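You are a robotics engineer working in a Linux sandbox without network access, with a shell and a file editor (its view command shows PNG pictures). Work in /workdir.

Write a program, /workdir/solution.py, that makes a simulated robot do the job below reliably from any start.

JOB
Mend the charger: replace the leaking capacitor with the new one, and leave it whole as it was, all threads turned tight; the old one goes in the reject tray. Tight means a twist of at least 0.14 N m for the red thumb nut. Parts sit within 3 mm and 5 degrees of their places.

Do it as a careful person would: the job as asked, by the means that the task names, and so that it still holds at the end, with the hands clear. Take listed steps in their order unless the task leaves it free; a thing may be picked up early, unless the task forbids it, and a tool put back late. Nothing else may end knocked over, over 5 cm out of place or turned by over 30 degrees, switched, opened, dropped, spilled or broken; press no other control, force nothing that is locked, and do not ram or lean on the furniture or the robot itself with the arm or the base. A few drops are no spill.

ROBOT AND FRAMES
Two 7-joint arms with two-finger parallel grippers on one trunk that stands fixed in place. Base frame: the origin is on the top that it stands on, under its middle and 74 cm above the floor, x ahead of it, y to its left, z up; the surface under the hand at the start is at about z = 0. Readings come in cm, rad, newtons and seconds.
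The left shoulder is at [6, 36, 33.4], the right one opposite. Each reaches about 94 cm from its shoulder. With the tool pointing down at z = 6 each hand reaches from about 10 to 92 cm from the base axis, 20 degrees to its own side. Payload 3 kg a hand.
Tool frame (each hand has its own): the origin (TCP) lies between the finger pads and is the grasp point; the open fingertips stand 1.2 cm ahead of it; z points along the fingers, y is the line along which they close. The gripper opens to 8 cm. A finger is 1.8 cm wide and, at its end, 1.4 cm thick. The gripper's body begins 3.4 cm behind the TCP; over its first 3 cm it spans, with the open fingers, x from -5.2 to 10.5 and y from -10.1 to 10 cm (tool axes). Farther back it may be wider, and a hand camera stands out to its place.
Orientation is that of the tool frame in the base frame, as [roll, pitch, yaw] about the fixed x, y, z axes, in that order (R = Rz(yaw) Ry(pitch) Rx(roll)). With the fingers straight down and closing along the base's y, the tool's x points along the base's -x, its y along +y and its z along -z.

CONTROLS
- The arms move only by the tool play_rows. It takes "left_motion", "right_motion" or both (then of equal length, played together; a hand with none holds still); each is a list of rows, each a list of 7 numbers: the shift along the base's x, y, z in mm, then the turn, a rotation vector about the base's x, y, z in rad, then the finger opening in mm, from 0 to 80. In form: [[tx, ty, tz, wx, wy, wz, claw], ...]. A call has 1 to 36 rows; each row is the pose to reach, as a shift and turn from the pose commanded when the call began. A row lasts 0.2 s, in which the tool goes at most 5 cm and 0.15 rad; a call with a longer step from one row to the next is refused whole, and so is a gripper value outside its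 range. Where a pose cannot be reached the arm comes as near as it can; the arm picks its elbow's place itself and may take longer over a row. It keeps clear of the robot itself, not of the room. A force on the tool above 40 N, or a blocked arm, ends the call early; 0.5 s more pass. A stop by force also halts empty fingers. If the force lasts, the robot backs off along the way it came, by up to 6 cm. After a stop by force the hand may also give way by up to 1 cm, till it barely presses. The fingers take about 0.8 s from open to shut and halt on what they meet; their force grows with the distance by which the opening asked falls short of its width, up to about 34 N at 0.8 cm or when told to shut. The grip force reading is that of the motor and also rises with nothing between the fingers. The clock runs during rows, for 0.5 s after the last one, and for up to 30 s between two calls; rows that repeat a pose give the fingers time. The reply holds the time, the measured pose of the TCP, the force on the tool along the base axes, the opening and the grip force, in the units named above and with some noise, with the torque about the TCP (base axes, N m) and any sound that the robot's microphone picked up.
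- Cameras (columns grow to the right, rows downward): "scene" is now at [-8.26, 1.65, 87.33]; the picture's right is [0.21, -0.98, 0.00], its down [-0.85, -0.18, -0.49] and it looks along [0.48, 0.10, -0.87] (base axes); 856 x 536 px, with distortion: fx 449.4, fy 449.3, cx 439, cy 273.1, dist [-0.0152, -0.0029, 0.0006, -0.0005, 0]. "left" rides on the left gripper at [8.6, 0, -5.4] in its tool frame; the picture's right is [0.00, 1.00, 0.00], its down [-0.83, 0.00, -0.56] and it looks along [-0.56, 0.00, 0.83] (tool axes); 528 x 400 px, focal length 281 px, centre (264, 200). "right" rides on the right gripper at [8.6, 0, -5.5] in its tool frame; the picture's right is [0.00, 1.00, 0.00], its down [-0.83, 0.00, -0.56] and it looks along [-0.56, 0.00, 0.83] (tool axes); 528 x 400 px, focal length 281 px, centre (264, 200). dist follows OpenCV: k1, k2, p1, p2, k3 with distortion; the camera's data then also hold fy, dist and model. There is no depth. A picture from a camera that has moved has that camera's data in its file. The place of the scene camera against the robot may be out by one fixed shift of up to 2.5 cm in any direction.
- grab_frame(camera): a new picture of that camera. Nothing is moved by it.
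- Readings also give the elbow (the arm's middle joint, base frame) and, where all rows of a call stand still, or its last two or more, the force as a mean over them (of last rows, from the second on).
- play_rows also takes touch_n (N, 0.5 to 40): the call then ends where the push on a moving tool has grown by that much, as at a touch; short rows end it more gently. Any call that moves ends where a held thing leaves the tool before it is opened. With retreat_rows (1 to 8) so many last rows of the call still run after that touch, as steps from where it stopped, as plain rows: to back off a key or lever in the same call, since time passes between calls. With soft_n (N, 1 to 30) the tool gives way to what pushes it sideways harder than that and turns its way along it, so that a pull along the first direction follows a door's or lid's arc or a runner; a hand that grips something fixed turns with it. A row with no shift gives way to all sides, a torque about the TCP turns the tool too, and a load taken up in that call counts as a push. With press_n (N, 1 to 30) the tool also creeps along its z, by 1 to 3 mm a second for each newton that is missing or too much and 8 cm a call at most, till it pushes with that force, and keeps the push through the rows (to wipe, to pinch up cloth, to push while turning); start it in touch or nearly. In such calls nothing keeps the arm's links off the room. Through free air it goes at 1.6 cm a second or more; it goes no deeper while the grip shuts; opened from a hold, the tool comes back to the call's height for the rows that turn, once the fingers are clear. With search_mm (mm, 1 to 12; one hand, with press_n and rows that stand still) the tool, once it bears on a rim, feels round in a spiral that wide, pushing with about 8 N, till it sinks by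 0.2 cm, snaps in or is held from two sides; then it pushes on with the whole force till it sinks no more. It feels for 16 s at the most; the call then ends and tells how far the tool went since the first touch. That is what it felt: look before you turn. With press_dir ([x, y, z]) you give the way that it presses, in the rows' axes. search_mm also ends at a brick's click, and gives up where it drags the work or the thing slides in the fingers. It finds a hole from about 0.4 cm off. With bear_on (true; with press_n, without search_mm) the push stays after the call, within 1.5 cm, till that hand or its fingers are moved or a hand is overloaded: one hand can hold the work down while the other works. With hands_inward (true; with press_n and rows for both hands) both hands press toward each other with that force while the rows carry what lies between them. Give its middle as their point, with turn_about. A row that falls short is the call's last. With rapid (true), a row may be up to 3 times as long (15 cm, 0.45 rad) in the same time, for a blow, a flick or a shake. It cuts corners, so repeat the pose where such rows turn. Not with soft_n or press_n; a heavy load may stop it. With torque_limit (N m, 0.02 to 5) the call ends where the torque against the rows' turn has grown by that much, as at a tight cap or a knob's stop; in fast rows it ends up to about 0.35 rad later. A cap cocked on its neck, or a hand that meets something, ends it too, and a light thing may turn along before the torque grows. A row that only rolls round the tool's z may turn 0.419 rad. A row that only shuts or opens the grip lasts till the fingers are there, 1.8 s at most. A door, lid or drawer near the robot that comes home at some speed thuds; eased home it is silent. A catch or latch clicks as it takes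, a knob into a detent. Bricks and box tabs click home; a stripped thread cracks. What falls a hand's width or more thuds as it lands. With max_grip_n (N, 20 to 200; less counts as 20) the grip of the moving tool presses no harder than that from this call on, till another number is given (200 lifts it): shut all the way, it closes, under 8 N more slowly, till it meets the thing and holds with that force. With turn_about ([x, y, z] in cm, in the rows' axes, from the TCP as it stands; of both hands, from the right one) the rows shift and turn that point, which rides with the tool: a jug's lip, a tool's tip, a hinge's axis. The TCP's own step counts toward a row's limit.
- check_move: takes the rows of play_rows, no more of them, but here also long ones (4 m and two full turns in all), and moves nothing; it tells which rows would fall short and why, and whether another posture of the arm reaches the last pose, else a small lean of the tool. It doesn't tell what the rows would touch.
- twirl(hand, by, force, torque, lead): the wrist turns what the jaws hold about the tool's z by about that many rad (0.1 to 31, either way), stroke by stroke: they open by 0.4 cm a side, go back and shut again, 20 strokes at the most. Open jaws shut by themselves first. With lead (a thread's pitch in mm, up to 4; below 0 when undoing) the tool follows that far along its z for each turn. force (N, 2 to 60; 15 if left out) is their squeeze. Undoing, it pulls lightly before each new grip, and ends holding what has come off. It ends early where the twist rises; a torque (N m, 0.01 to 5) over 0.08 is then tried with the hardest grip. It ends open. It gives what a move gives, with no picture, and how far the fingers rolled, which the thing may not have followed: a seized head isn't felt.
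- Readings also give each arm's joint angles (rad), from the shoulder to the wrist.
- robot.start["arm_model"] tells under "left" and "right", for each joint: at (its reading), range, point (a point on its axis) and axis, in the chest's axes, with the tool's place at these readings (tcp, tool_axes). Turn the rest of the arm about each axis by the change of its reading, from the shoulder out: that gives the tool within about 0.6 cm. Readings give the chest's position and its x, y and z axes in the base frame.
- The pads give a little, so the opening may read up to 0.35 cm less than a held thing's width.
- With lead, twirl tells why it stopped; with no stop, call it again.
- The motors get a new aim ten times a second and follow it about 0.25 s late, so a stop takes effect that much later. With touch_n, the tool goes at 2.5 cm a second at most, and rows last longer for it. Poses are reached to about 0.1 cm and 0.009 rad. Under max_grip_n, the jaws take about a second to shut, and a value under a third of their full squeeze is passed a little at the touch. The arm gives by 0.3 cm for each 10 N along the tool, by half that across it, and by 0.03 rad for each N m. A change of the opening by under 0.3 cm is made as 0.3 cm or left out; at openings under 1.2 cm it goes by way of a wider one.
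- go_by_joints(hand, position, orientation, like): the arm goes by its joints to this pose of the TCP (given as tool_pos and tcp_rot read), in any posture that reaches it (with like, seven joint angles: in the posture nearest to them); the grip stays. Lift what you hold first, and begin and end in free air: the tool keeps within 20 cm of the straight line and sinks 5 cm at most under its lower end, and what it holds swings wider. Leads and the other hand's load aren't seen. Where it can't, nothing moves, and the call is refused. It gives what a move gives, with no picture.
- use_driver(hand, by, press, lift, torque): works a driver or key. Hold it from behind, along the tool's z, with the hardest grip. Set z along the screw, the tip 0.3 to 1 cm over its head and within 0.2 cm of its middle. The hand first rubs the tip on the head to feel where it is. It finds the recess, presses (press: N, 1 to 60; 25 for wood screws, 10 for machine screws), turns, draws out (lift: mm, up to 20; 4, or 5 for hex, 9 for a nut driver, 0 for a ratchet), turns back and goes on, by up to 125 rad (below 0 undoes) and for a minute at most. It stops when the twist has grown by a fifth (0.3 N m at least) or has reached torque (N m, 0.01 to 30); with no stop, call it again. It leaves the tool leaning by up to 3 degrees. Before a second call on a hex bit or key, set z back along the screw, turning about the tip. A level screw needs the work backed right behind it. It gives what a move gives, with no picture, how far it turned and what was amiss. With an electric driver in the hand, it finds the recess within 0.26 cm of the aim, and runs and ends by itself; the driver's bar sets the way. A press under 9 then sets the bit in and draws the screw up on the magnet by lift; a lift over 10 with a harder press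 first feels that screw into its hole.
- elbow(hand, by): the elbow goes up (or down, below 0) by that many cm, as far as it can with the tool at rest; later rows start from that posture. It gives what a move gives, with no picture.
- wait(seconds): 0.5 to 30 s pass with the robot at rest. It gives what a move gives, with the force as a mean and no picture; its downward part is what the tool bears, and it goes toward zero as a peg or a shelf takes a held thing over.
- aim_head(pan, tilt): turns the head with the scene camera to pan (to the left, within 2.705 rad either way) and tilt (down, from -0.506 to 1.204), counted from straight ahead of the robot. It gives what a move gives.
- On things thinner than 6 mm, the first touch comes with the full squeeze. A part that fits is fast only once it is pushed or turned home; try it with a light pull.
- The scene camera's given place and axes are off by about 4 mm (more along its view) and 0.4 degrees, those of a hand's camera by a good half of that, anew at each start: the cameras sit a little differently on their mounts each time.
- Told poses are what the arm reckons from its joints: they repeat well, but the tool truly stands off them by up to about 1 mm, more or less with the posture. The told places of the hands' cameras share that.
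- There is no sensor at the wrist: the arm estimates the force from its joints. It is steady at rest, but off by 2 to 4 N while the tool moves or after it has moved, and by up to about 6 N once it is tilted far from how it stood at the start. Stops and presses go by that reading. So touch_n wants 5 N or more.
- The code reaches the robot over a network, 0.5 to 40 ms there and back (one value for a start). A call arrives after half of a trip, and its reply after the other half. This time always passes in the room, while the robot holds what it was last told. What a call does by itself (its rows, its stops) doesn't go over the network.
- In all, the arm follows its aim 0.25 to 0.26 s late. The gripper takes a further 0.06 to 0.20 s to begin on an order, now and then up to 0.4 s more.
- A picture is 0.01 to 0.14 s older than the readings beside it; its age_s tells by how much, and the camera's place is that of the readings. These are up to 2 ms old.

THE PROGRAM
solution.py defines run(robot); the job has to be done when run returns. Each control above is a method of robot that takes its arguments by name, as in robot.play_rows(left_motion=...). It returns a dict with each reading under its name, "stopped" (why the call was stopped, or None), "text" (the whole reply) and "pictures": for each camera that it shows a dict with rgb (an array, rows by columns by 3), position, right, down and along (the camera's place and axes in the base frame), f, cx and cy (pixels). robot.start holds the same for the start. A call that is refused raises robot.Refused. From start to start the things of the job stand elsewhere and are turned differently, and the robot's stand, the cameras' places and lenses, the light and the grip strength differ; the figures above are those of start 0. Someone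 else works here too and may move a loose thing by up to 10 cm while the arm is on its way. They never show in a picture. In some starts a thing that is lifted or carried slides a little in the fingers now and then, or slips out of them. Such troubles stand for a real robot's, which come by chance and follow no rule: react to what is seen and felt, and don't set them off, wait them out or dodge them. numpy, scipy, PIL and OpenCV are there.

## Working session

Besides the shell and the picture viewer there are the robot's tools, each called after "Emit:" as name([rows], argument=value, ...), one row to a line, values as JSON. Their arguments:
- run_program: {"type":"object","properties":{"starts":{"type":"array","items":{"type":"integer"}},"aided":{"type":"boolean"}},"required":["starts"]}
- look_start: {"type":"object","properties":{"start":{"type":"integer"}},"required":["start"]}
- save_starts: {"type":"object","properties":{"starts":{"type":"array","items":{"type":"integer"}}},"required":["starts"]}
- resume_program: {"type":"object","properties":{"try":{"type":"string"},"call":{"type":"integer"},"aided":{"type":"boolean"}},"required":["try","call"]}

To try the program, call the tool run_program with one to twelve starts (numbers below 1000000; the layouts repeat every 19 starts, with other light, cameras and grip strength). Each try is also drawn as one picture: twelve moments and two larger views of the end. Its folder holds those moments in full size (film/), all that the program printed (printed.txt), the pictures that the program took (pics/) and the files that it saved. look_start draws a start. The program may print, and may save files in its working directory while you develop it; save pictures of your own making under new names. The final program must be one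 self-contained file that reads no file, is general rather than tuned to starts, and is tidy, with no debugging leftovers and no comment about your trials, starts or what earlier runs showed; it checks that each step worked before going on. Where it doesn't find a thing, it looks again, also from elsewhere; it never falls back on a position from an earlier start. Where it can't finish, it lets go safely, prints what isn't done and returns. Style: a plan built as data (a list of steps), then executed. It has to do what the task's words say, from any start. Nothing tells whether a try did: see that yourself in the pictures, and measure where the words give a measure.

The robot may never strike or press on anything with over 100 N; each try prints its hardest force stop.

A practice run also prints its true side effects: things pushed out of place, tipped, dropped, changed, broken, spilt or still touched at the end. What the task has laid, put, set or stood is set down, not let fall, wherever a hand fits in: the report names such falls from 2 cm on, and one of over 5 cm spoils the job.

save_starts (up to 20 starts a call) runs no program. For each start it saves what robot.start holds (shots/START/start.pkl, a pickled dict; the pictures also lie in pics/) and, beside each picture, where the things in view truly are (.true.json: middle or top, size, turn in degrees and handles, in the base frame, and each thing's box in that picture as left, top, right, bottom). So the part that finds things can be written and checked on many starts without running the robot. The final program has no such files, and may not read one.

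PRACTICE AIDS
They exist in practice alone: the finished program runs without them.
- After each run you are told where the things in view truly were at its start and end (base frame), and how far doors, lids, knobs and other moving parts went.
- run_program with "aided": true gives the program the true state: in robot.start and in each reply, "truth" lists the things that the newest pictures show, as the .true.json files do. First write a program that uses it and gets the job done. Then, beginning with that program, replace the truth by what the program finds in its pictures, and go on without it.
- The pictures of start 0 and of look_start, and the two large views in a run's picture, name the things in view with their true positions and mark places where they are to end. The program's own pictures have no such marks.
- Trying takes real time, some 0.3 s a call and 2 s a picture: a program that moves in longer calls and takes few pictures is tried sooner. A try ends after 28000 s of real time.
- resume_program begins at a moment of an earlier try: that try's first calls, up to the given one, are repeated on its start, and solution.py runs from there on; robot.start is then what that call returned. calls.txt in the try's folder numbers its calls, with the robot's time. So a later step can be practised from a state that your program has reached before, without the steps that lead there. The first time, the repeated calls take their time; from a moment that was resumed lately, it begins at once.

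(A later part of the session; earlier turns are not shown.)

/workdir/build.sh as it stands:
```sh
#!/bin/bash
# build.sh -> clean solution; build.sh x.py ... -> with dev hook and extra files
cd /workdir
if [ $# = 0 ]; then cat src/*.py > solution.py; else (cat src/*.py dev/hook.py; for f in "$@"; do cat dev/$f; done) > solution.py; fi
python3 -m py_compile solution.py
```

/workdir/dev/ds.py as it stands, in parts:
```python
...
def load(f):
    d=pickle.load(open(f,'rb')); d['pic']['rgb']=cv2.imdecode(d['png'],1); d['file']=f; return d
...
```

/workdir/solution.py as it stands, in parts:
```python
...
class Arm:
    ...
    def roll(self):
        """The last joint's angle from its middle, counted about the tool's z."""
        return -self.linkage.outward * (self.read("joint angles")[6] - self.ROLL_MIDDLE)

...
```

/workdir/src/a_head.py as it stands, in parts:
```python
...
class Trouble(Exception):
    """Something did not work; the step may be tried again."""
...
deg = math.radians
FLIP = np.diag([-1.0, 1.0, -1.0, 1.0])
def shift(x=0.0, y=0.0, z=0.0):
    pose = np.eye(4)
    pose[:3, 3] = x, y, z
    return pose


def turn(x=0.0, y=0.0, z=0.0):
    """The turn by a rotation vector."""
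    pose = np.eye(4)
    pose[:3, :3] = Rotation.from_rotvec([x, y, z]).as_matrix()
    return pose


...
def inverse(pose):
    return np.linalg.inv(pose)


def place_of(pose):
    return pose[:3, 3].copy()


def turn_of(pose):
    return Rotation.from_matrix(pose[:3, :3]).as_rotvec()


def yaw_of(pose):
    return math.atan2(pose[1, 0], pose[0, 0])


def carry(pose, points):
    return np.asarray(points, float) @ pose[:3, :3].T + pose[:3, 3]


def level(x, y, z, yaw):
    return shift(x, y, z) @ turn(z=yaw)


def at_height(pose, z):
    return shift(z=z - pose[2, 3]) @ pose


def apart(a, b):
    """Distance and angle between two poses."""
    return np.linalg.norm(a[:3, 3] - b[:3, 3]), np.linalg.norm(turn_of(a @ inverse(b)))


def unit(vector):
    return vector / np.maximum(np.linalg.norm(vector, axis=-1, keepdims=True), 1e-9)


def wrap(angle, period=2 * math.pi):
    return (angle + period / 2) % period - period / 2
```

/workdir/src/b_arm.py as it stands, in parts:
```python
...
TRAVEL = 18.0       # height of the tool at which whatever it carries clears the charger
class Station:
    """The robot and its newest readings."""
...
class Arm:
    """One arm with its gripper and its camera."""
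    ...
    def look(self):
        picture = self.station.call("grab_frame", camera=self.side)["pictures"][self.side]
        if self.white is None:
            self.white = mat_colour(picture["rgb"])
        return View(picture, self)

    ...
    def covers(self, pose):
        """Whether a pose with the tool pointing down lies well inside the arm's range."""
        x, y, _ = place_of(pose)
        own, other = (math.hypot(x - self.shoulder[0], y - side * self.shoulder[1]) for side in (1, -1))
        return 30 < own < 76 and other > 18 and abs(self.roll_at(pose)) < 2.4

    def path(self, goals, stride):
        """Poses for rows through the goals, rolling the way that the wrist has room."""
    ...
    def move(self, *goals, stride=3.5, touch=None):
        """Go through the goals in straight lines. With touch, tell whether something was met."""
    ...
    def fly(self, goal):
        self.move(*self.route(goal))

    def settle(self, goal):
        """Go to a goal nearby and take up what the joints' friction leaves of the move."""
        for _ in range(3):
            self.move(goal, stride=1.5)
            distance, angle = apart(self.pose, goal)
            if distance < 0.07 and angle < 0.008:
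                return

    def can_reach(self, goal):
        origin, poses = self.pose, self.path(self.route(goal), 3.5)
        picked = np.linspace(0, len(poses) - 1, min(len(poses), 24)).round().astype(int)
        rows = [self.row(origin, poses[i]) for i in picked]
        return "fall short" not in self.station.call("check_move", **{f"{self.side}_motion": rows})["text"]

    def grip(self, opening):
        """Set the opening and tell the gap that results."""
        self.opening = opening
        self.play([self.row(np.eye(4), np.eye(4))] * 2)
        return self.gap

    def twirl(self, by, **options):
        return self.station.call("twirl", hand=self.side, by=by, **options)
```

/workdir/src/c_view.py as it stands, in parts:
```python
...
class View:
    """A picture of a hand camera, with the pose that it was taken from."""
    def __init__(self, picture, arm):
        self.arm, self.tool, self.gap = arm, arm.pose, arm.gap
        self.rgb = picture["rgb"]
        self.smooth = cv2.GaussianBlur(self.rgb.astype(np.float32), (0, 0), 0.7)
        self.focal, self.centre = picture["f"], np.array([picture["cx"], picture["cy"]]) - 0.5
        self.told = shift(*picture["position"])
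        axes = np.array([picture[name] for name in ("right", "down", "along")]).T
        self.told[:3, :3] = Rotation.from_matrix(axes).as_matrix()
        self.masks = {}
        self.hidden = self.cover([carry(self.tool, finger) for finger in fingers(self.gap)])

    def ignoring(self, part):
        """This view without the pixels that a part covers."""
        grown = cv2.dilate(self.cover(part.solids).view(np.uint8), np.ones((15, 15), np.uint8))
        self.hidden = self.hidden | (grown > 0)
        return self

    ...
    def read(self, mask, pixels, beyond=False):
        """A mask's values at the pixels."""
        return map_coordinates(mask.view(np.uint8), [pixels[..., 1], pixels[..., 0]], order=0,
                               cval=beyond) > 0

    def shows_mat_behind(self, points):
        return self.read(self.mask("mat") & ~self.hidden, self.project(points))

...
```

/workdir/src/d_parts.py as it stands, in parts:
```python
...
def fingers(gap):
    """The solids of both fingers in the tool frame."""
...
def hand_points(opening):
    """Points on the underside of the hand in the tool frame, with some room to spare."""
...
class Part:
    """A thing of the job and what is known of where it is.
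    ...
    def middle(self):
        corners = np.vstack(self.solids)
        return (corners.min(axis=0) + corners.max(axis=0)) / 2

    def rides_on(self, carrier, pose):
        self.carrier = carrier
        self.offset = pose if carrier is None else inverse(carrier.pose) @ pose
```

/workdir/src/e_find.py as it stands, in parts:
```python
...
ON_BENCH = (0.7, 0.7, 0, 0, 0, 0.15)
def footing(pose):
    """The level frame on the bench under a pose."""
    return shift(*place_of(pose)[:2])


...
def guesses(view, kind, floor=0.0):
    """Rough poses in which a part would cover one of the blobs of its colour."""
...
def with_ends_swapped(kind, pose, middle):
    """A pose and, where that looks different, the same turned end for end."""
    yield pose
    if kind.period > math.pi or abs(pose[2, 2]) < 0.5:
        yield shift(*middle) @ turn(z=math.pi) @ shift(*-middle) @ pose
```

```bash
cd /workdir && cat >> src/e_find.py <<'E'


def shape_of(thing, riders):
    """The patches of a thing and of the parts that ride on it."""
    return thing.kind.patches + [patch._replace(corners=carry(part.offset, patch.corners))
                                 for part in riders for patch in part.kind.patches]


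class Bench:
    """What is known of the bench: the things of the job, and where there is room."""

    def __init__(self):
        self.charger, self.tray = Part("charger", CHARGER), Part("reject tray", TRAY)
        self.parts = {name: Part(name, kind, seat) for name, (kind, seat) in STACK.items()}
        for part in self.parts.values():
            if part.kind is not NEW_CAPACITOR:
                part.carrier, part.offset = self.charger, part.seat
        self.views = []

    def riders(self, thing):
        return [part for part in self.parts.values() if part.carrier is thing]

    def placed(self):
        """The things whose places on the bench or the charger are known."""
        return [thing for thing in (self.charger, self.tray, *self.parts.values())
                if thing.offset is not None and not isinstance(thing.carrier, Arm)]

    def recognise(self, thing, view):
        """The pose in which the view shows a thing that lies on the bench, or None."""
        patches, last = shape_of(thing, self.riders(thing)), thing.pose
        twins = [part.middle for part in self.placed() if part.kind is thing.kind and part is not thing]

        def best(poses):
            fits = [fit(patches, pose, [view], ON_BENCH, footing(pose)) for pose in poses
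                    if all(np.linalg.norm(twin[:2] - pose[:2, 3]) > 1.8 for twin in twins)]
            return max(fits, key=lambda found: found.support, default=Fit(None, 0.0, None))

        found = best([] if last is None else with_ends_swapped(thing.kind, last, thing.middle))
        if found.support < 0.75:
            found = max(found, best(guesses(view, thing.kind)), key=lambda found: found.support)
        if found.support < 0.5:
            return None
        reversed_ = last is not None and abs(wrap(yaw_of(found.pose) - yaw_of(last))) > math.pi / 2
        return found.pose @ turn(z=math.pi) if reversed_ and thing.kind is GUARD else found.pose

    def is_clear(self, points, but=None):
        """Whether all the points are in free air, with nothing but the bench and low things below."""
        points = np.maximum(points, [-np.inf, -np.inf, 0.1])
        free = np.zeros(len(points), bool)
        for thing in self.placed():
            spans = [(solid.min(axis=0), solid.max(axis=0)) for solid in thing.solids]
            low, high = (np.array(ends) for ends in zip(*spans))
            if thing.pose[2, 2] > 0.9:
                local = carry(inverse(footing(thing.pose) @ turn(z=yaw_of(thing.pose))), points)
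                low, high = (np.array([pick(patch.corners, axis=0) + [0, 0, thing.pose[2, 3]]
                                       for patch in thing.kind.patches]) for pick in (np.min, np.max))
            else:
                local = points
            outside = np.maximum(low[:, None, :2] - local[:, :2], local[:, :2] - high[:, None, :2]).max(axis=2)
            if thing is not but and ((outside < 0.5) & (local[:, 2] < high[:, 2:] + 0.3)).any():
                return False
            free |= (outside < 1.0).any(axis=0)
        for view in self.views:
            if free.all():
                break
            free[~free] = view.shows_mat_behind(points[~free])
        return bool(free.all())

    def has_room_for_hand(self, tool, part):
        return self.is_clear(carry(tool, hand_points(part.kind.opening)), but=part)

    def free_places(self, part, rest, yaws):
        """Poses on the bare mat for a part, the handiest first."""
        corners = carry(rest, np.vstack([patch.corners for patch in part.kind.patches]))
        x, y = np.abs(corners[:, :2]).max(axis=0) + 2.0
        patch = np.array([(a, b, 0) for a in np.linspace(-x, x, int(2 * x)) for b in np.linspace(-y, y, int(2 * y))])
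        near = carry(self.charger.pose, [-12, 10, 0])
        others = [other.middle for other in self.placed() if other.kind is NEW_CAPACITOR and other is not part]
        places = [level(a, b, 0, yaw) for a in range(12, 46, 2) for b in range(-24, 44, 2) for yaw in yaws]
        places.sort(key=lambda place: np.linalg.norm(place_of(place) - near) + 8 * abs(yaw_of(place) - yaws[0]))
        for place in places:
            area = carry(place, patch)
            if (np.linalg.norm(place_of(place)) > 17
                    and all(np.linalg.norm(area[:, :2] - other[:2], axis=1).min() > 4.5 for other in others)
                    and self.is_clear(area, but=part)):
                yield place @ rest
E
cat > src/f_work.py <<'E'


# ---------------------------------------------------------------- the work

def camera_at(x, y, z, yaw, tilt=0.0):
    """The tool pose that brings the camera to a place, looking ahead along the yaw."""
    return level(x, y, z, yaw) @ turn(y=tilt) @ FLIP @ shift(-8.6, 0, 5.45)


def raised(pose, by):
    return shift(z=by) @ pose


AHEAD = deg(90)     # the right hand's handiest yaw
LOOKOUTS = [camera_at(x, y, z, deg(yaw), deg(tilt)) for x, y, z, yaw, tilt in (
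    (26, -6, 40, 90, 25), (30, 17, 35, 90, 5), (38, 12, 35, 180, 10),
    (36, -10, 35, 180, 10), (34, 26, 33, 150, 10), (16, 12, 36, 30, 15), (40, 0, 38, 90, 20))]
CALIBRATION = ((225, 8, 23.5), (180, 7, 26), (135, 9, 23.5), (45, 7, 26), (5, 8, 23.5), (90, 11, 23.5))
HAND_OVER = level(40, 0, 26, -AHEAD) @ turn(y=deg(-45)) @ FLIP
IN_HAND = (0.5, 0.05, 0.5, 0.01, 0.15, 0.01)
TOUCH = 7.0         # N
LEAD = 1.0          # mm a turn
TIGHT = 0.22        # N m


class Mender:
    """The steps of the job."""

    def __init__(self, robot):
        station = Station(robot)
        self.left = Arm(station, "left", rest=level(30, 62, 24, deg(45)) @ FLIP)
        self.right = Arm(station, "right", rest=level(40, -30, 30, deg(30)) @ FLIP)
        self.bench = Bench()

    # ------------------------------------------------------------ looking

    def make_way_for(self, arm):
        """Send the other arm to its rest."""
        other = self.left if arm is self.right else self.right
        if apart(other.pose, other.rest)[0] > 3:
            other.fly(other.rest)

    def look_from(self, arm, pose):
        self.make_way_for(arm)
        arm.fly(pose)
        view = arm.look()
        if arm.load:
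            view.ignoring(arm.load)
        self.bench.views = [view] + self.bench.views[:24]
        return view

    def search(self, thing):
        """Look over the whole bench for a thing."""
        for lookout in LOOKOUTS:
            if self.right.can_reach(lookout):
                thing.offset = self.bench.recognise(thing, self.look_from(self.right, lookout))
                if thing.offset is not None:
                    return
        raise Trouble(f"the {thing.name} is nowhere to be seen")

    def close_view(self, thing, attempt):
        """A view of a thing from nearly above, from another side at each attempt."""
        x, y, _ = thing.middle
        back = 3.0 + np.linalg.norm(np.vstack(thing.solids)[:, :2] - [x, y], axis=1).max()
        yaws = np.roll(np.radians([90, 135, 45, 180, 0]), -attempt)
        for arm, yaw in itertools.product((self.right, self.left), yaws):
            pose = camera_at(x - back * math.cos(yaw), y - back * math.sin(yaw), TRAVEL + 5.5, yaw)
            pose = pose if arm is self.right else shift(x, y) @ turn(z=-AHEAD) @ shift(-x, -y) @ pose
            if arm.covers(pose):
                return self.look_from(arm, pose)
        raise Trouble(f"the {thing.name} is out of reach")

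    def find(self, thing):
        """Measure from close by where a thing lies, searching for it if it has gone."""
        for attempt in range(4):
            if thing.offset is None:
                self.search(thing)
            expected = thing.middle
            thing.offset = self.bench.recognise(thing, self.close_view(thing, attempt // 2))
            if thing.offset is not None and np.linalg.norm(thing.middle - expected) < 2.0:
                return
        raise Trouble(f"the {thing.name} was not seen clearly")

    def gauge(self, part, slack=IN_HAND):
        """Measure how a part sits in the fingers."""
        arm = part.carrier
        view = arm.look()
        found = fit(part.kind.patches, part.pose, [view], slack, arm.pose, reaches=(14, 8, 4, 2))
        if found.support < 0.45:
            raise Trouble(f"the {part.name} was not seen in the fingers")
        part.rides_on(arm, found.pose)

    # ------------------------------------------------------------ picking and placing

    def close_on(self, arm, part, grasp, clearance):
        """Bring the open fingers round a part along their own axis, and shut them on it."""
        if abs(arm.opening - part.kind.opening) > 0.1:
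            arm.grip(part.kind.opening)
        arm.fly(grasp @ shift(z=-clearance))
        if arm.move(grasp @ shift(z=-0.3), stride=0.6, touch=TOUCH + 2):
            raise Trouble(f"the fingers met something on their way to the {part.name}")
        arm.settle(grasp)
        if abs(arm.grip(part.kind.width - 0.9) - part.kind.width) > 0.3:
            arm.grip(part.kind.opening)
            raise Trouble(f"the fingers missed the {part.name}")

    def take(self, arm, part):
        part.rides_on(arm, part.pose)
        arm.load = part

    def release(self, part, carrier):
        """Let go of a part, which then rides on the carrier, and draw the hand back."""
        arm = part.carrier
        part.rides_on(carrier, part.pose)
        arm.load = None
        arm.grip(part.kind.opening)
        arm.move(arm.pose @ shift(z=-3.0), stride=1.5)

    def grasps(self, part, proper):
        """Tool poses that grip a part on the bench; the proper ones allow fitting it."""
        pose, kind = part.pose, part.kind
        if pose[2, 2] < 0.5:
            yaw = math.atan2(pose[1, 2], pose[0, 2])
            x, y, z = carry(pose, [0, 0, 0.7 if proper else kind.grip / 2])
            centre, turns = level(x, y, max(z + 0.2, 1.45), yaw), (0, 180, 15, -15, 165, -165, 30, -30, 150, -150)
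        elif kind.period:
            centre, turns = pose @ shift(z=kind.grip), (0, 180)
        else:
            centre, turns = level(*carry(pose, [0, 0, kind.grip]), AHEAD), (0, 30, -30, 60, -60, 90, -90, 120)
            proper = False
        return [centre @ turn(z=deg(angle)) @ FLIP for angle in (turns[:1] if proper else turns)]

    def usable(self, arm, tool, part):
        """Whether the arm can bring its hand to this pose with nothing in the way."""
        if not (arm.covers(tool) and self.bench.has_room_for_hand(tool, part)):
            return False
        self.make_way_for(arm)
        return arm.can_reach(tool)

    def pick_up(self, arm, part, grasp):
        self.close_on(arm, part, grasp, clearance=part.middle[2] + 2.0)
        frame = footing(part.pose)
        found = fit(part.kind.patches, part.pose, [arm.look()], ON_BENCH, frame, reaches=(20, 10, 5, 2))
        if found.support > 0.45:
            part.offset = found.pose
        self.take(arm, part)
        arm.move(at_height(arm.pose, TRAVEL))

    def lower(self, part, target):
        """Bring a held part down on what lies under the target pose."""
        arm = part.carrier
        arm.fly(at_height(target @ inverse(part.offset), TRAVEL))
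        self.gauge(part)
        goal = target @ inverse(part.offset)
        if arm.move(raised(goal, 4.0)) or arm.move(raised(goal, 0.7), stride=0.6, touch=TOUCH + 2):
            raise Trouble(f"something lies where the {part.name} was to go")
        if not arm.move(raised(goal, -0.8), stride=0.15, touch=TOUCH):
            raise Trouble(f"the {part.name} met nothing to stand on")

    def set_down(self, part, rest=UPRIGHT, taker=None, yaws=(90, 60, 120, 30, 150, 0, 180)):
        """Put a held part on a free place of the mat, where the taker can pick it up."""
        arm, hold = part.carrier, part.offset
        if not part.kind.period and rest is UPRIGHT:
            hold = part.offset = hold @ turn(z=-yaw_of(FLIP @ hold))
        for place in self.bench.free_places(part, rest, np.radians(yaws)):
            model = Part(part.name, part.kind)
            model.offset = place
            later = self.grasps(model, proper=True)[0]
            if ((taker or arm).covers(later) and self.bench.has_room_for_hand(later, part)
                    and self.usable(arm, place @ inverse(hold), part)):
                self.lower(part, place)
                self.release(part, None)
                part.offset = shift(*(part.middle - model.middle)[:2]) @ place
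                return
        raise Trouble(f"there is no room for the {part.name}")

    def fetch(self, part):
        """Get a part from the bench into the right hand, held as it is needed for fitting."""
        for _ in range(3):
            self.find(part)
            lying = part.pose[2, 2] < 0.5
            taker = self.left if lying else self.right
            grasp = next((g for g in self.grasps(part, True) if self.usable(taker, g, part)), None)
            if grasp is not None:
                self.pick_up(taker, part, grasp)
                if lying:
                    self.pass_over(part)
                return
            self.bring_within_reach(part, taker)
        raise Trouble(f"the {part.name} cannot be taken the right way")

    def bring_within_reach(self, part, taker):
        """Move a part, with whichever hand and grasp serve, to where the taker can grip it properly."""
        rest = part.kind.rests[-1 if part.pose[2, 2] < 0.5 else 0]
        for arm, grasp in itertools.product((self.right, self.left), self.grasps(part, False)):
            if self.usable(arm, grasp, part):
                self.pick_up(arm, part, grasp)
                self.set_down(part, rest, taker, yaws=(0, 30, -30, 60, -60, 90, -90, 120, -120, 150, -150))
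                return
        raise Trouble(f"neither hand can get at the {part.name}")

    def pass_over(self, part):
        """Give a part that the left hand holds crosswise to the right hand, top first."""
        left, right = self.left, self.right
        left.move(at_height(left.pose, HAND_OVER[2, 3]), HAND_OVER)
        self.gauge(part, (0.5, 0.1, 0.5, 0.01, 0.1, 0.02))

        def grasp():
            along = -part.pose[:3, 2]
            across = unit(np.cross(along, left.pose[:3, 2]))
            pose = part.pose @ shift(z=part.kind.grip)
            pose[:3, :3] = np.array([np.cross(across, along), across, along]).T
            return pose
        right.grip(part.kind.opening)
        right.move(grasp() @ shift(z=-10), grasp() @ shift(z=-5))
        right.look()
        self.close_on(right, part, grasp(), clearance=3.0)
        self.take(right, part)
        left.load = None
        left.grip(part.kind.opening)
        left.move(left.pose @ shift(1.0, 0, -1.5), stride=1.0)
        left.look()
        left.move(left.pose @ shift(4.0, 0, -4.0), stride=1.5)
        self.make_way_for(right)

    # ------------------------------------------------------------ steps

    def survey(self):
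        """Find the charger, the tray and the new capacitor, and see where the mat is bare."""
        self.make_way_for(self.right)
        views = [self.look_from(self.right, lookout) for lookout in LOOKOUTS[:4]]
        for thing in (self.bench.charger, self.bench.tray, self.bench.parts["new capacitor"]):
            for view in views:
                if thing.offset is None:
                    thing.offset = self.bench.recognise(thing, view)
            if thing.offset is None:
                self.search(thing)

    def calibrate(self):
        """Learn how the right camera sits on its mount, by viewing the charger from all round."""
        charger = self.bench.charger
        self.find(charger)
        x, y, _ = place_of(charger.pose)
        poses = [camera_at(x - back * math.cos(deg(yaw)), y - back * math.sin(deg(yaw)), z, deg(yaw))
                 for yaw, back, z in CALIBRATION]
        views = [self.look_from(self.right, pose) for pose in poses if self.right.covers(pose)]
        patches = shape_of(charger, self.bench.riders(charger))
        found = fit(patches, charger.pose, views, ON_BENCH, mount_slack=(0.3,) * 3 + (0.005,) * 3)
        if found.support < 0.7:
            raise Trouble("the views of the charger do not agree")
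        charger.offset, self.right.mount = found.pose, found.mount

    def seated_grasp(self, part):
        yaw = deg(-35) if part.kind is OLD_CAPACITOR else 0.0
        return part.pose @ level(0, 0, part.kind.grip, yaw) @ FLIP

    def unscrew(self, part, grasp):
        arm = self.right
        for _ in range(7):
            reply = arm.twirl(-31, lead=-LEAD)
            if "come off" in reply["text"]:
                return
            arm.settle(at_height(grasp, arm.pose[2, 3]))
        raise Trouble(f"the {part.name} does not come off")

    def detach(self, part):
        """Take a part off the charger, straight up."""
        arm = self.right
        self.find(self.bench.charger)
        grasp = self.seated_grasp(part)
        self.close_on(arm, part, grasp, clearance=2.5)
        self.take(arm, part)
        if part.kind is NUT:
            self.unscrew(part, grasp)
        clear = arm.pose[2, 3] + (1.5 if part.kind is OLD_CAPACITOR else STUD_TOP + 0.5 - part.pose[2, 3])
        arm.move(at_height(grasp, clear), stride=0.4)
        arm.move(at_height(grasp, TRAVEL))

    def take_off(self, name):
        """Take a part off the charger and stand it on the mat."""
        part = self.bench.parts[name]
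        if part.carrier is self.bench.charger:
            self.detach(part)
        if part.carrier is self.right:
            self.set_down(part)

    def discard(self, name):
        """Pull the old capacitor and lay it in the tray."""
        part, tray = self.bench.parts[name], self.bench.tray
        if part.carrier is self.bench.charger:
            self.detach(part)
        self.find(tray)
        lean = deg(25)
        part.offset = part.offset @ turn(z=-yaw_of(FLIP @ part.offset))
        for yaw in sorted(np.arange(4) * math.pi / 2 + yaw_of(tray.pose), key=lambda a: abs(wrap(a - AHEAD))):
            target = level(*place_of(tray.pose)[:2], 1.15, yaw) @ shift(-1.5) @ turn(y=lean)
            if self.usable(self.right, target @ inverse(part.offset), tray._replace(kind=part.kind) if False else part):
                self.lower(part, target)
                self.release(part, tray)
                return
        raise Trouble("the hand does not fit over the tray")
E
echo ok
```

```text
ok
```

```bash
cd /workdir && python3 - <<'E'
s=open('src/f_work.py').read()
s=s.replace("tray._replace(kind=part.kind) if False else part","part")
s=s.replace('''        yaws = np.roll(np.radians([90, 135, 45, 180, 0]), -attempt)
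        for arm, yaw in itertools.product((self.right, self.left), yaws):
            pose = camera_at(x - back * math.cos(yaw), y - back * math.sin(yaw), TRAVEL + 5.5, yaw)
            pose = pose if arm is self.right else shift(x, y) @ turn(z=-AHEAD) @ shift(-x, -y) @ pose
            if arm.covers(pose):
''','''        aside = 7.0 if self.right.load and self.right.load.kind in (GUARD, BOARD) else 0.0
        for arm, angle in itertools.product((self.right, self.left), np.roll([0, 45, -45, 90, -90], -attempt)):
            yaw = deg(angle) + (AHEAD if arm is self.right else 0.0)
            pose = level(x, y, 0, yaw) @ camera_at(-back, aside, TRAVEL + 5.5, 0)
            if arm.covers(pose):
''')
s=s.replace('''        poses = [camera_at(x - back * math.cos(deg(yaw)), y - back * math.sin(deg(yaw)), z, deg(yaw))
                 for yaw, back, z in CALIBRATION]
''','''        poses = [level(x, y, 0, deg(yaw)) @ camera_at(-back, 0, z, 0) for yaw, back, z in CALIBRATION]
''')
s=s.replace("self.right.load.kind in (GUARD, BOARD)","self.right.load.name in (\"guard\", \"board\")")
s+='''
    def line_up(self, part):
        """Bring a held part just over its studs or its socket, and tell the tool pose that seats it."""
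        arm, charger = self.right, self.bench.charger
        self.find(charger)
        seat = charger.pose @ part.seat
        spin = -yaw_of(FLIP @ part.offset)
        if part.kind.period:
            spin -= wrap(spin, part.kind.period)
        part.offset = part.offset @ turn(z=spin)
        over = at_height(seat, ENTRY[part.name] + 1.0)
        arm.fly(over @ inverse(part.offset))
        self.gauge(part)
        arm.settle(raised(over, -0.6) @ inverse(part.offset))
        return seat @ inverse(part.offset)

    def slide_home(self, part):
        arm = self.right
        goal = self.line_up(part)
        arm.move(raised(goal, -0.5), stride=0.15, touch=TOUCH + 3)
        return arm.pose[2, 3] - goal[2, 3]

    def put_back(self, name):
        """Put a part onto the studs."""
        part = self.bench.parts[name]
        if part.carrier is not self.right:
            self.fetch(part)
        if self.slide_home(part) > 0.3:
            raise Trouble(f"the {name} does not go down")
        self.release(part, self.bench.charger)
        part.offset = part.seat

    def plug_in(self, name):
        """Push the new capacitor into the socket."""
        part = self.bench.parts[name]
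        if part.carrier is not self.right:
            self.fetch(part)
        self.slide_home(part)

    def screw_on(self, name):
        """Put a nut on its stud and turn it tight."""
        part = self.bench.parts[name]
        if part.carrier is not self.right:
            self.fetch(part)
        self.slide_home(part)

    def stand_back(self):
        """Take both hands away."""
        for arm in (self.right, self.left):
            arm.fly(arm.rest)


ENTRY = {"new capacitor": SOCKET_TOP + 0.7, "board": STUD_TOP, "first sleeve": STUD_TOP, "second sleeve": STUD_TOP,
         "guard": STUD_TOP - 1.45, "first nut": STUD_TOP, "second nut": STUD_TOP}
'''
open('src/f_work.py','w').write(s)
E
cat > src/g_plan.py <<'E'


# ---------------------------------------------------------------- the plan

Step = namedtuple("Step", "words action part", defaults=(None,))

PLAN = [
    Step("look over the bench", Mender.survey),
    Step("measure the camera's mount", Mender.calibrate),
    Step("undo the first thumb nut", Mender.take_off, "first nut"),
    Step("undo the second thumb nut", Mender.take_off, "second nut"),
    Step("lift off the guard", Mender.take_off, "guard"),
    Step("lift off the first sleeve", Mender.take_off, "first sleeve"),
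    Step("lift off the second sleeve", Mender.take_off, "second sleeve"),
    Step("lift off the board", Mender.take_off, "board"),
    Step("put the leaking capacitor in the reject tray", Mender.discard, "old capacitor"),
    Step("plug in the new capacitor", Mender.plug_in, "new capacitor"),
    Step("put the board back", Mender.put_back, "board"),
    Step("put the second sleeve back", Mender.put_back, "second sleeve"),
    Step("put the first sleeve back", Mender.put_back, "first sleeve"),
    Step("put the guard back", Mender.put_back, "guard"),
    Step("turn the second thumb nut tight", Mender.screw_on, "second nut"),
    Step("turn the first thumb nut tight", Mender.screw_on, "first nut"),
    Step("take the hands away", Mender.stand_back),
]
E
cat > dev/hook.py <<'E'

# ---- dev hook
import pickle as _pk, time as _time, sys as _sys, traceback as _tb, base64 as _b64
np.set_printoptions(precision=2, suppress=True, linewidth=170)
_N=[0]; _CALLS=[0]; _T={}
NAMES={'charger':'charger','reject tray':'reject tray','old capacitor':'leaking capacitor','new capacitor':'new capacitor','board':'regulator board','guard':'slotted guard','first sleeve':'spacer sleeve','second sleeve':'spacer sleeve','first nut':'red thumb nut','second nut':'red thumb nut'}
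def extra(r):
    std=('t:','left_','right_','chest','head pan','left joints','right joints')
    return ' | '.join(l for l in r['text'].split('\n') if l and not l.startswith(std))
def log(*a): print('[%d %.0fs]'%(_CALLS[0],_T.get('t',0)),*a)
_call=Station.call
def _dev_call(self,control,**k):
    _CALLS[0]+=1; r=_call(self,control,**k); _T['t']=self.readings['t']; _T['st']=self
    if control=='grab_frame': _T['truth']=r.get('truth')
    elif control!='check_move' and (r.get('stopped') or 'heard' in r['text'] or control=='twirl' or 'out of reach' in r['text']):
        h=k.get('hand') or ('left' if 'left_motion' in k else 'right')
        log('  ',control,'z%.2f'%r[h+'_tool_pos'][2],'F',r[h+'_contact_force'],'gap',r[h+'_finger_gap'],extra(r)[:_T.get('n',110)])
    return r
Station.call=_dev_call
_look=Arm.look
def _dev_look(self):
    v=_look(self); _N[0]+=1; f=_sys._getframe(1); pic=self.station.readings['pictures'][self.side]
    tag='/'.join(g.function for g in __import__('inspect').stack(0)[1:5])
    d=dict(pic={k:x for k,x in pic.items() if k!='rgb'},side=self.side,pose=self.pose,gap=self.gap,mount=self.mount.copy(),white=self.white,truth=_T.get('truth'),t=_T['t'],call=_CALLS[0],tag=tag,step=_T.get('step'),state=snap(_T['m']) if 'm' in _T else None,png=cv2.imencode('.png',pic['rgb'])[1])
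    _pk.dump(d,open('v%03d.pkl'%_N[0],'wb'))
    return v
Arm.look=_dev_look
def err(part):
    if part.offset is None: return 'unknown'
    m=carry(part.pose,[0,-3.2,5.6]) if part.kind is CHARGER else part.middle
    ts=[t for t in _T.get('truth') or [] if t['name']==NAMES[part.name] and 'centre' in t]
    s='%s yaw%.1f tilt%.1f'%(m,math.degrees(yaw_of(part.pose)),math.degrees(math.acos(np.clip(part.pose[2,2],-1,1))))
    if ts:
        t=min(ts,key=lambda t:np.linalg.norm(m-t['centre'])); s+=' err%s true yaw%s tilt%s'%(m-t['centre'],t['yaw'],t['tilt'])
    return s
def after(name,say):
    f=getattr(Mender,name)
    def g(self,*a,**k):
        r=f(self,*a,**k); log('  ',name,say(self,r,*a)); return r
    setattr(Mender,name,g)
def holdof(p):
    h=FLIP@p.offset if abs(p.offset[2,2])>.5 else p.offset; return 'hold%s rot%s'%(place_of(p.offset),np.degrees(turn_of(h)).round(1))
after('find',lambda m,r,p:p.name+' '+err(p))
after('gauge',lambda m,r,p,*a:holdof(p)+' '+err(p))
after('take',lambda m,r,a,p:holdof(p)+' gap%.2f'%a.gap)
def things(m): return {'charger':m.bench.charger,'reject tray':m.bench.tray,**m.bench.parts}
def snap(m):
    nm=lambda c:None if c is None else getattr(c,'side',None) or c.name
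    return dict(things={k:(nm(p.carrier),p.offset) for k,p in things(m).items()},arms={a.side:(a.mount,a.white,a.opening,nm(a.load)) for a in(m.left,m.right)})
def restore(m,s):
    by={**things(m),'left':m.left,'right':m.right,None:None}
    for k,(c,o) in s['things'].items(): by[k].carrier,by[k].offset=by[c],o
    for k,(mo,w,op,l) in s['arms'].items(): a=by[k]; a.mount,a.white,a.opening,a.load=mo,w,op,by[l]
def resumed(robot):
    _sys.path.insert(0,'/workdir/dev')
    S=_pk.loads(_b64.b64decode(STATE)); robot.start['arm_model']=S['arm_model']; m=_T['m']=Mender(robot); restore(m,S['state']); _CALLS[0]=S['call']
    for d in S['views']:
        a=m.right if d['side']=='right' else m.left; fake=type('A',(),dict(pose=d['pose'],gap=d['gap']))()
        v=View({**d['pic'],'rgb':cv2.imdecode(d['png'],1)},fake); v.arm=a; m.bench.views.append(v)
    return m
def mark(m,i):
    _T['step']=i; _pk.dump(dict(state=snap(m),call=_CALLS[0],arm_model=m.right.station.readings['arm_model']),open('s%02d.pkl'%i,'wb'))
    log('STEP',i,PLAN[i].words if i<len(PLAN) else '','j',m.right.read('joint angles')[[0,1,2,6]].round(1))
def steps(m,a,b):
    for i in range(a,b):
        mark(m,i); s=PLAN[i]; s.action(m,*[s.part][:s.part is not None])
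    mark(m,b)
E
sed -i 's/^        self.hidden = self.cover(\[carry(self.tool, finger) for finger in fingers(self.gap)\])/        self.hidden = self.cover([carry(self.tool, finger) for finger in fingers(self.gap)])/' src/c_view.py
sed -i "s/dict(pose=d\['pose'\],gap=d\['gap'\])/dict(pose=d['pose'],gap=d['gap'],mount=a.mount)/" dev/hook.py
cat > dev/d2.py <<'E'
def run(robot):
    m=_T['m']=Mender(robot); steps(m,0,9)
E
cat > dev/state.py <<'E'
# state.py RUN STEP -> dev/st.py with the state embedded; prints the call to resume at
import sys,pickle,base64,glob
r,i=sys.argv[1],int(sys.argv[2]); S=pickle.load(open('%s/s%02d.pkl'%(r,i),'rb'))
src=sys.argv[3] if len(sys.argv)>3 else r
S['views']=[pickle.load(open(f,'rb')) for f in sorted(glob.glob(src+'/v*.pkl'))[:11]]
open('/workdir/dev/st.py','w').write('STATE=%r\n'%base64.b64encode(pickle.dumps(S))); print('resume',r,'call',S['call'])
E
./build.sh d2.py && echo built
```

```text
built
```

Emit:
run_program(starts=[0,2,16], aided=true)

```text
start 0: the program crashed; ended at 519 s after 96 calls; force stops 0; side effects: none; picture: runs/019_start0/film.png
truly, at the start (base frame, cm): regulator board middle [32.8, 15.0, 7.9], turned -90.0 degrees; slotted guard middle [32.8, 15.0, 9.5], turned -90.0 degrees; new capacitor middle [24.1, 18.1, 1.5], turned 151.0 degrees; red thumb nut middle [32.8, 20.8, 10.9], turned -90.0 degrees; red thumb nut middle [32.8, 9.2, 10.9], turned -90.0 degrees; leaking capacitor middle [32.8, 15.0, 4.2], turned -90.0 degrees; reject tray top [38.5, -1.2, 0.4], turned 97.0 degrees; charger leaflet middle [56.7, 16.7, 13.3], turned -89.0 degrees; reject tray middle [38.5, -1.2, 1.4], turned -83.0 degrees; charger middle [36.0, 15.0, 5.6], turned -90.0 degrees; red plug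 middle [36.3, -26.2, 0.7], turned -20.0 degrees; yellow plug middle [32.6, -23.4, 0.7], turned -20.0 degrees; capacitor holder middle [25.1, 0.4, 0.6], turned -119.0 degrees; black plug middle [28.7, -24.2, 0.7], turned -20.0 degrees
truly, at the end (base frame, cm): regulator board middle [32.7, 14.9, 7.9], turned -89.0 degrees; spacer sleeve middle [32.7, 20.7, 8.5], turned -90.0 degrees; slotted guard middle [14.0, 18.1, 0.8], turned -90.0 degrees; new capacitor middle [24.1, 18.1, 1.5], turned 151.0 degrees; red thumb nut middle [18.0, -4.1, 0.7], turned 106.0 degrees; leaking capacitor middle [32.7, 14.9, 4.2], turned -90.0 degrees; reject tray top [38.5, -1.2, 0.4], turned 97.0 degrees; charger middle [35.9, 14.9, 5.6], turned -90.0 degrees; reject tray middle [38.5, -1.2, 1.4], turned -83.0 degrees; charger leaflet middle [56.7, 16.7, 13.3], turned -89.0 degrees
5.0 tilt1
[74 488s]    play_rows z1.59 F [-0.1, 0.8, 1.1] gap 2.02 stopped in row 7 (right hand): the force on the tool changed by as much as was asked; the commanded pose now l
[76 490s] STEP 4 lift off the guard j [0.8 0.2 0.3 0.1]
[78 493s]    find charger [35.92 14.93  5.6 ] yaw90.1 tilt0.0 err[0.02 0.03 0.  ] true yaw-90.0 tilt0
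[85 502s]    take hold[ 0.05 -0.02  1.69] rot[-0.2 -0.  -0.1] gap5.47
[90 509s]    gauge hold[0.09 0.01 1.71] rot[0.  0.2 0.1] [13.93 17.9  17.15] yaw90.2 tilt0.3 err[-0.07 -0.   -0.05] true yaw-90.0 tilt0
[93 515s]    play_rows z1.63 F [-1.2, 2.7, 0.2] gap 5.47 stopped in row 9 (right hand): the force on the tool changed by as much as was asked; the commanded pose now l
[95 518s] STEP 5 lift off the first sleeve j [0.7 0.7 0.7 0.4]
[96 519s]    play_rows z17.07 F [-0.8, 1.1, -0.3] gap 7.96 right hand out of reach, approached as far as the arm can: row 4 (row 4: the arm would meet the other arm; sho
Traceback (most recent call last):
  File "solution.py", line 1156, in run
    m=_T['m']=Mender(robot); steps(m,0,9)
                             ~~~~~^^^^^^^
  File "solution.py", line 1153, in steps
    mark(m,i); s=PLAN[i]; s.action(m,*[s.part][:s.part is not None])
                          ~~~~~~~~^^^^^^^^^^^^^^^^^^^^^^^^^^^^^^^^^^
  File "solution.py", line 990, in take_off
    self.detach(part)
    ~~~~~~~~~~~^^^^^^
  File "solution.py", line 976, in detach
    self.find(self.bench.charger)
    ~~~~~~~~~^^^^^^^^^^^^^^^^^^^^
  File "solution.py", line 1126, in g
    r=f(self,*a,**k); log('  ',name,say(self,r,*a)); return r
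  File "solution.py", line 787, in find
    thing.offset = self.bench.recognise(thing, self.close_view(thing, attempt // 2))
                                               ~~~~~~~~~~~~~~~^^^^^^^^^^^^^^^^^^^^^
  File "solution.py", line 778, in close_view
    return self.look_from(arm, pose)
           ~~~~~~~~~~~~~~^^^^^^^^^^^
  File "solution.py", line 753, in look_from
    arm.fly(pose)
    ~~~~~~~^^^^^^
  File "solution.py", line 210, in fly
    self.move(*self.route(goal))
    ~~~~~~~~~^^^^^^^^^^^^^^^^^^^
  File "solution.py", line 198, in move
    raise Trouble(f"the {self.side} hand cannot reach {place_of(batch[-1]).round()}")
<run_path>.Trouble: the right hand cannot reach [36. 10. 18.]

start 2: the program crashed; ended at 602 s after 154 calls; force stops 0; side effects: leaking capacitor is still touched; picture: runs/019_start2/film.png
truly, at the start (base frame, cm): regulator board middle [32.8, 15.0, 7.9], turned -90.0 degrees; slotted guard middle [32.8, 15.0, 9.5], turned -90.0 degrees; new capacitor middle [25.0, -8.4, 1.5], turned 135.0 degrees; red thumb nut middle [32.8, 20.8, 10.9], turned -90.0 degrees; red thumb nut middle [32.8, 9.2, 10.9], turned -90.0 degrees; leaking capacitor middle [32.8, 15.0, 4.2], turned -90.0 degrees; reject tray top [41.8, -3.3, 0.4], turned 97.0 degrees; charger middle [36.0, 15.0, 5.6], turned -90.0 degrees; charger leaflet middle [59.4, 10.4, 13.3], turned -90.0 degrees; wiring chart middle [64.9, -48.0, 13.3], turned -90.0 degrees; reject tray middle [41.8, -3.3, 1.4], turned -83.0 degrees; red plug middle [36.3, -26.2, 0.7], turned -20.0 degrees
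truly, at the end (base frame, cm): regulator board middle [23.9, 25.9, 1.3], turned -90.0 degrees; spacer sleeve middle [17.8, -8.0, 1.6], turned -91.0 degrees; spacer sleeve middle [17.9, -4.1, 1.6], turned -90.0 degrees; slotted guard middle [12.0, 15.9, 0.8], turned -120.0 degrees; new capacitor middle [25.0, -8.4, 1.5], turned 135.0 degrees; red thumb nut middle [28.0, -0.2, 0.7], turned 97.0 degrees; red thumb nut middle [21.9, 1.8, 0.7], turned -113.0 degrees; leaking capacitor middle [42.0, -4.8, 16.1], turned -55.0 degrees; reject tray top [41.8, -3.3, 0.4], turned 97.0 degrees; reject tray middle [41.8, -3.3, 1.4], turned -83.0 degrees; charger leaflet middle [59.4, 10.4, 13.3], turned -90.0 degrees; charger middle [36.0, 15.1, 5.6], turned -91.0 degrees; yellow plug middle [32.6, -23.4, 0.7], turned -20.0 degrees; red plug middle [36.3, -26.2, 0.7], turned -20.0 degrees; black plug middle [28.7, -24.2, 0.7], turned -20.0 degrees; capacitor holder middle [19.2, 8.4, 0.6], turned -92.0 degrees
.07 16.89] yaw90.1 tilt0.6 err[ 0.14  0.13 -0.01] true yaw-90.0 tilt0
[107 532s]    play_rows z2.70 F [-0.9, -1.2, 2.0] gap 1.44 stopped in row 8 (right hand): the force on the tool changed by as much as was asked; the commanded pose now l
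[109 535s] STEP 6 lift off the second sleeve j [ 0.7  0.2  0.4 -0. ]
[111 538s]    find charger [36.12 15.24  5.6 ] yaw89.0 tilt0.0 err[ 0.12  0.14 -0.  ] true yaw-91.0 tilt0
[115 544s]    take hold[-0.01 -0.06  2.75] rot[-0.1  0.1  0. ] gap1.44
[120 552s]    gauge hold[ 0.06 -0.09  2.72] rot[-0.1 -0.2  0. ] [18.03 -8.03 16.79] yaw90.0 tilt0.4 err[ 0.13  0.07 -0.01] true yaw-91.0 tilt0
[123 558s]    play_rows z2.76 F [-0.9, -1.6, 2.8] gap 1.44 stopped in row 8 (right hand): the force on the tool changed by as much as was asked; the commanded pose now l
[125 560s] STEP 7 lift off the board j [ 0.5  0.1  0.5 -0. ]
[127 564s]    find charger [36.09 15.24  5.6 ] yaw89.0 tilt0.0 err[ 0.09  0.14 -0.  ] true yaw-91.0 tilt0
[134 573s]    take hold[0.05 0.01 1.78] rot[-0.1 -0.1 -0.1] gap2.95
[139 580s]    gauge hold[ 0.07 -0.09  1.81] rot[-0.1 -0.  -0.1] [24.13 26.02 17.42] yaw90.2 tilt0.3 err[ 0.13  0.12 -0.08] true yaw-90.0 tilt0
[142 586s]    play_rows z1.84 F [-1.0, -0.7, 1.2] gap 2.95 stopped in row 8 (right hand): the force on the tool changed by as much as was asked; the commanded pose now l
[144 588s] STEP 8 put the leaking capacitor in the reject tray j [0.8 0.8 0.5 0.1]
[146 591s]    find charger [36.08 15.28  5.6 ] yaw89.0 tilt0.0 err[ 0.08  0.18 -0.  ] true yaw-91.0 tilt0
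[150 597s]    take hold[-0.03  0.04  3.59] rot[ 0.2 -0.2 34.7] gap2.88
[151 599s]    play_rows z7.53 F [-0.1, -0.9, 0.8] gap 2.88 heard: pop
[154 602s]    find reject tray [41.81 -3.21  1.4 ] yaw96.7 tilt0.0 err[ 0.01  0.09 -0.  ] true yaw-83.0 tilt0
Traceback (most recent call last):
  File "solution.py", line 1156, in run
    m=_T['m']=Mender(robot); steps(m,0,9)
                             ~~~~~^^^^^^^
  File "solution.py", line 1153, in steps
    mark(m,i); s=PLAN[i]; s.action(m,*[s.part][:s.part is not None])
                          ~~~~~~~~^^^^^^^^^^^^^^^^^^^^^^^^^^^^^^^^^^
  File "solution.py", line 1008, in discard
    raise Trouble("the hand does not fit over the tray")
<run_path>.Trouble: the hand does not fit over the tray

start 16: the program crashed; ended at 555 s after 92 calls; force stops 0; side effects: power guard is still touched; picture: runs/019_start16/film.png
truly, at the start (base frame, cm): regulator board middle [22.8, 20.0, 7.9], turned -90.0 degrees; slotted guard middle [22.8, 20.0, 9.5], turned -90.0 degrees; new capacitor middle [11.3, 17.3, 1.5], turned -106.0 degrees; red thumb nut middle [22.8, 25.8, 10.9], turned -90.0 degrees; red thumb nut middle [22.8, 14.2, 10.9], turned -90.0 degrees; leaking capacitor middle [22.8, 20.0, 4.2], turned -90.0 degrees; reject tray top [27.9, -0.5, 0.4], turned 86.0 degrees; charger leaflet middle [46.4, 26.0, 13.3], turned -87.0 degrees; charger middle [26.0, 20.0, 5.6], turned -90.0 degrees; reject tray middle [27.9, -0.5, 1.4], turned -94.0 degrees
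truly, at the end (base frame, cm): regulator board middle [22.9, 20.2, 7.9], turned -91.0 degrees; spacer sleeve middle [23.0, 26.0, 8.5], turned -91.0 degrees; spacer sleeve middle [22.8, 14.4, 8.5], turned -91.0 degrees; slotted guard middle [23.0, 20.2, 17.2], turned -92.0 degrees; new capacitor middle [11.3, 17.3, 1.5], turned -106.0 degrees; red thumb nut middle [15.8, -6.2, 0.7], turned -158.0 degrees; red thumb nut middle [17.9, -0.1, 0.7], turned 67.0 degrees; leaking capacitor middle [22.9, 20.2, 4.2], turned -91.0 degrees; reject tray top [27.9, -0.5, 0.4], turned 86.0 degrees; charger middle [26.1, 20.1, 5.6], turned -91.0 degrees; capacitor holder middle [13.9, 6.1, 0.6], turned -91.0 degrees; charger leaflet middle [46.4, 26.0, 13.3], turned -87.0 degrees; reject tray middle [27.9, -0.5, 1.4], turned -94.0 degrees; yellow plug middle [22.6, -18.4, 0.7], turned -20.0 degrees; black plug middle [18.7, -19.2, 0.7], turned -20.0 degrees; white plug middle [15.0, -20.4, 0.7], turned -20.0 degrees
] gap 3.19 fingers rolled: -16.232 | strokes: 6
[44 248s]    twirl z12.89 F [1.0, 0.6, -0.4] gap 1.99 fingers rolled: -13.09 | strokes: 5 | stopped: it has come off its thread and is still held
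[49 257s]    gauge hold[-0.15 -0.16  1.74] rot[-0.1 -0.5 -0. ] [18.06  0.15 17.01] yaw90.0 tilt0.8 err[ 0.16  0.15 -0.09] true yaw67.0 tilt1
[52 262s]    play_rows z1.68 F [1.1, -0.3, 1.4] gap 1.97 stopped in row 7 (right hand): the force on the tool changed by as much as was asked; the commanded pose now l
[54 265s] STEP 3 undo the second thumb nut j [0.7 0.3 0.5 0.1]
[56 267s]    find charger [26.19 20.01  5.6 ] yaw89.4 tilt0.0 err[ 0.19  0.01 -0.  ] true yaw-90.0 tilt0
[60 274s]    take hold[ 0.   -0.22  1.4 ] rot[-0.  -0.2  0. ] gap2.11
[61 346s]    twirl z11.80 F [0.2, 0.6, 1.6] gap 3.4 fingers rolled: -10.647 | strokes: 7
[65 417s]    twirl z12.05 F [0.0, 1.3, 1.4] gap 3.19 fingers rolled: -16.232 | strokes: 6
[69 492s]    twirl z12.18 F [0.8, 0.1, 1.3] gap 3.19 fingers rolled: -16.232 | strokes: 6
[73 521s]    twirl z12.76 F [1.1, -0.1, 0.4] gap 1.99 fingers rolled: -6.807 | strokes: 3 | stopped: it has come off its thread and is still held
[78 531s]    gauge hold[-0.2  -0.15  1.54] rot[ 0.1 -0.7  0. ] [15.96 -5.84 17.11] yaw90.2 tilt0.5 err[ 0.16  0.16 -0.09] true yaw-157.0 tilt0
[81 538s]    play_rows z1.47 F [1.9, -0.6, 3.8] gap 1.97 stopped in row 7 (right hand): the force on the tool changed by as much as was asked; the commanded pose now l
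[83 540s] STEP 4 lift off the guard j [0.4 0.2 0.6 0.4]
[85 544s]    find charger [26.31 20.2   5.6 ] yaw88.1 tilt0.0 err[ 0.21  0.1  -0.  ] true yaw-91.0 tilt0
[90 551s]    take hold[ 0.02 -0.08  1.69] rot[ 0.1 -0.4 -0.2] gap5.46
Traceback (most recent call last):
  File "solution.py", line 1156, in run
    m=_T['m']=Mender(robot); steps(m,0,9)
                             ~~~~~^^^^^^^
  File "solution.py", line 1153, in steps
    mark(m,i); s=PLAN[i]; s.action(m,*[s.part][:s.part is not None])
                          ~~~~~~~~^^^^^^^^^^^^^^^^^^^^^^^^^^^^^^^^^^
  File "solution.py", line 992, in take_off
    self.set_down(part)
    ~~~~~~~~~~~~~^^^^^^
  File "solution.py", line 883, in set_down
    raise Trouble(f"there is no room for the {part.name}")
<run_path>.Trouble: there is no room for the guard
```

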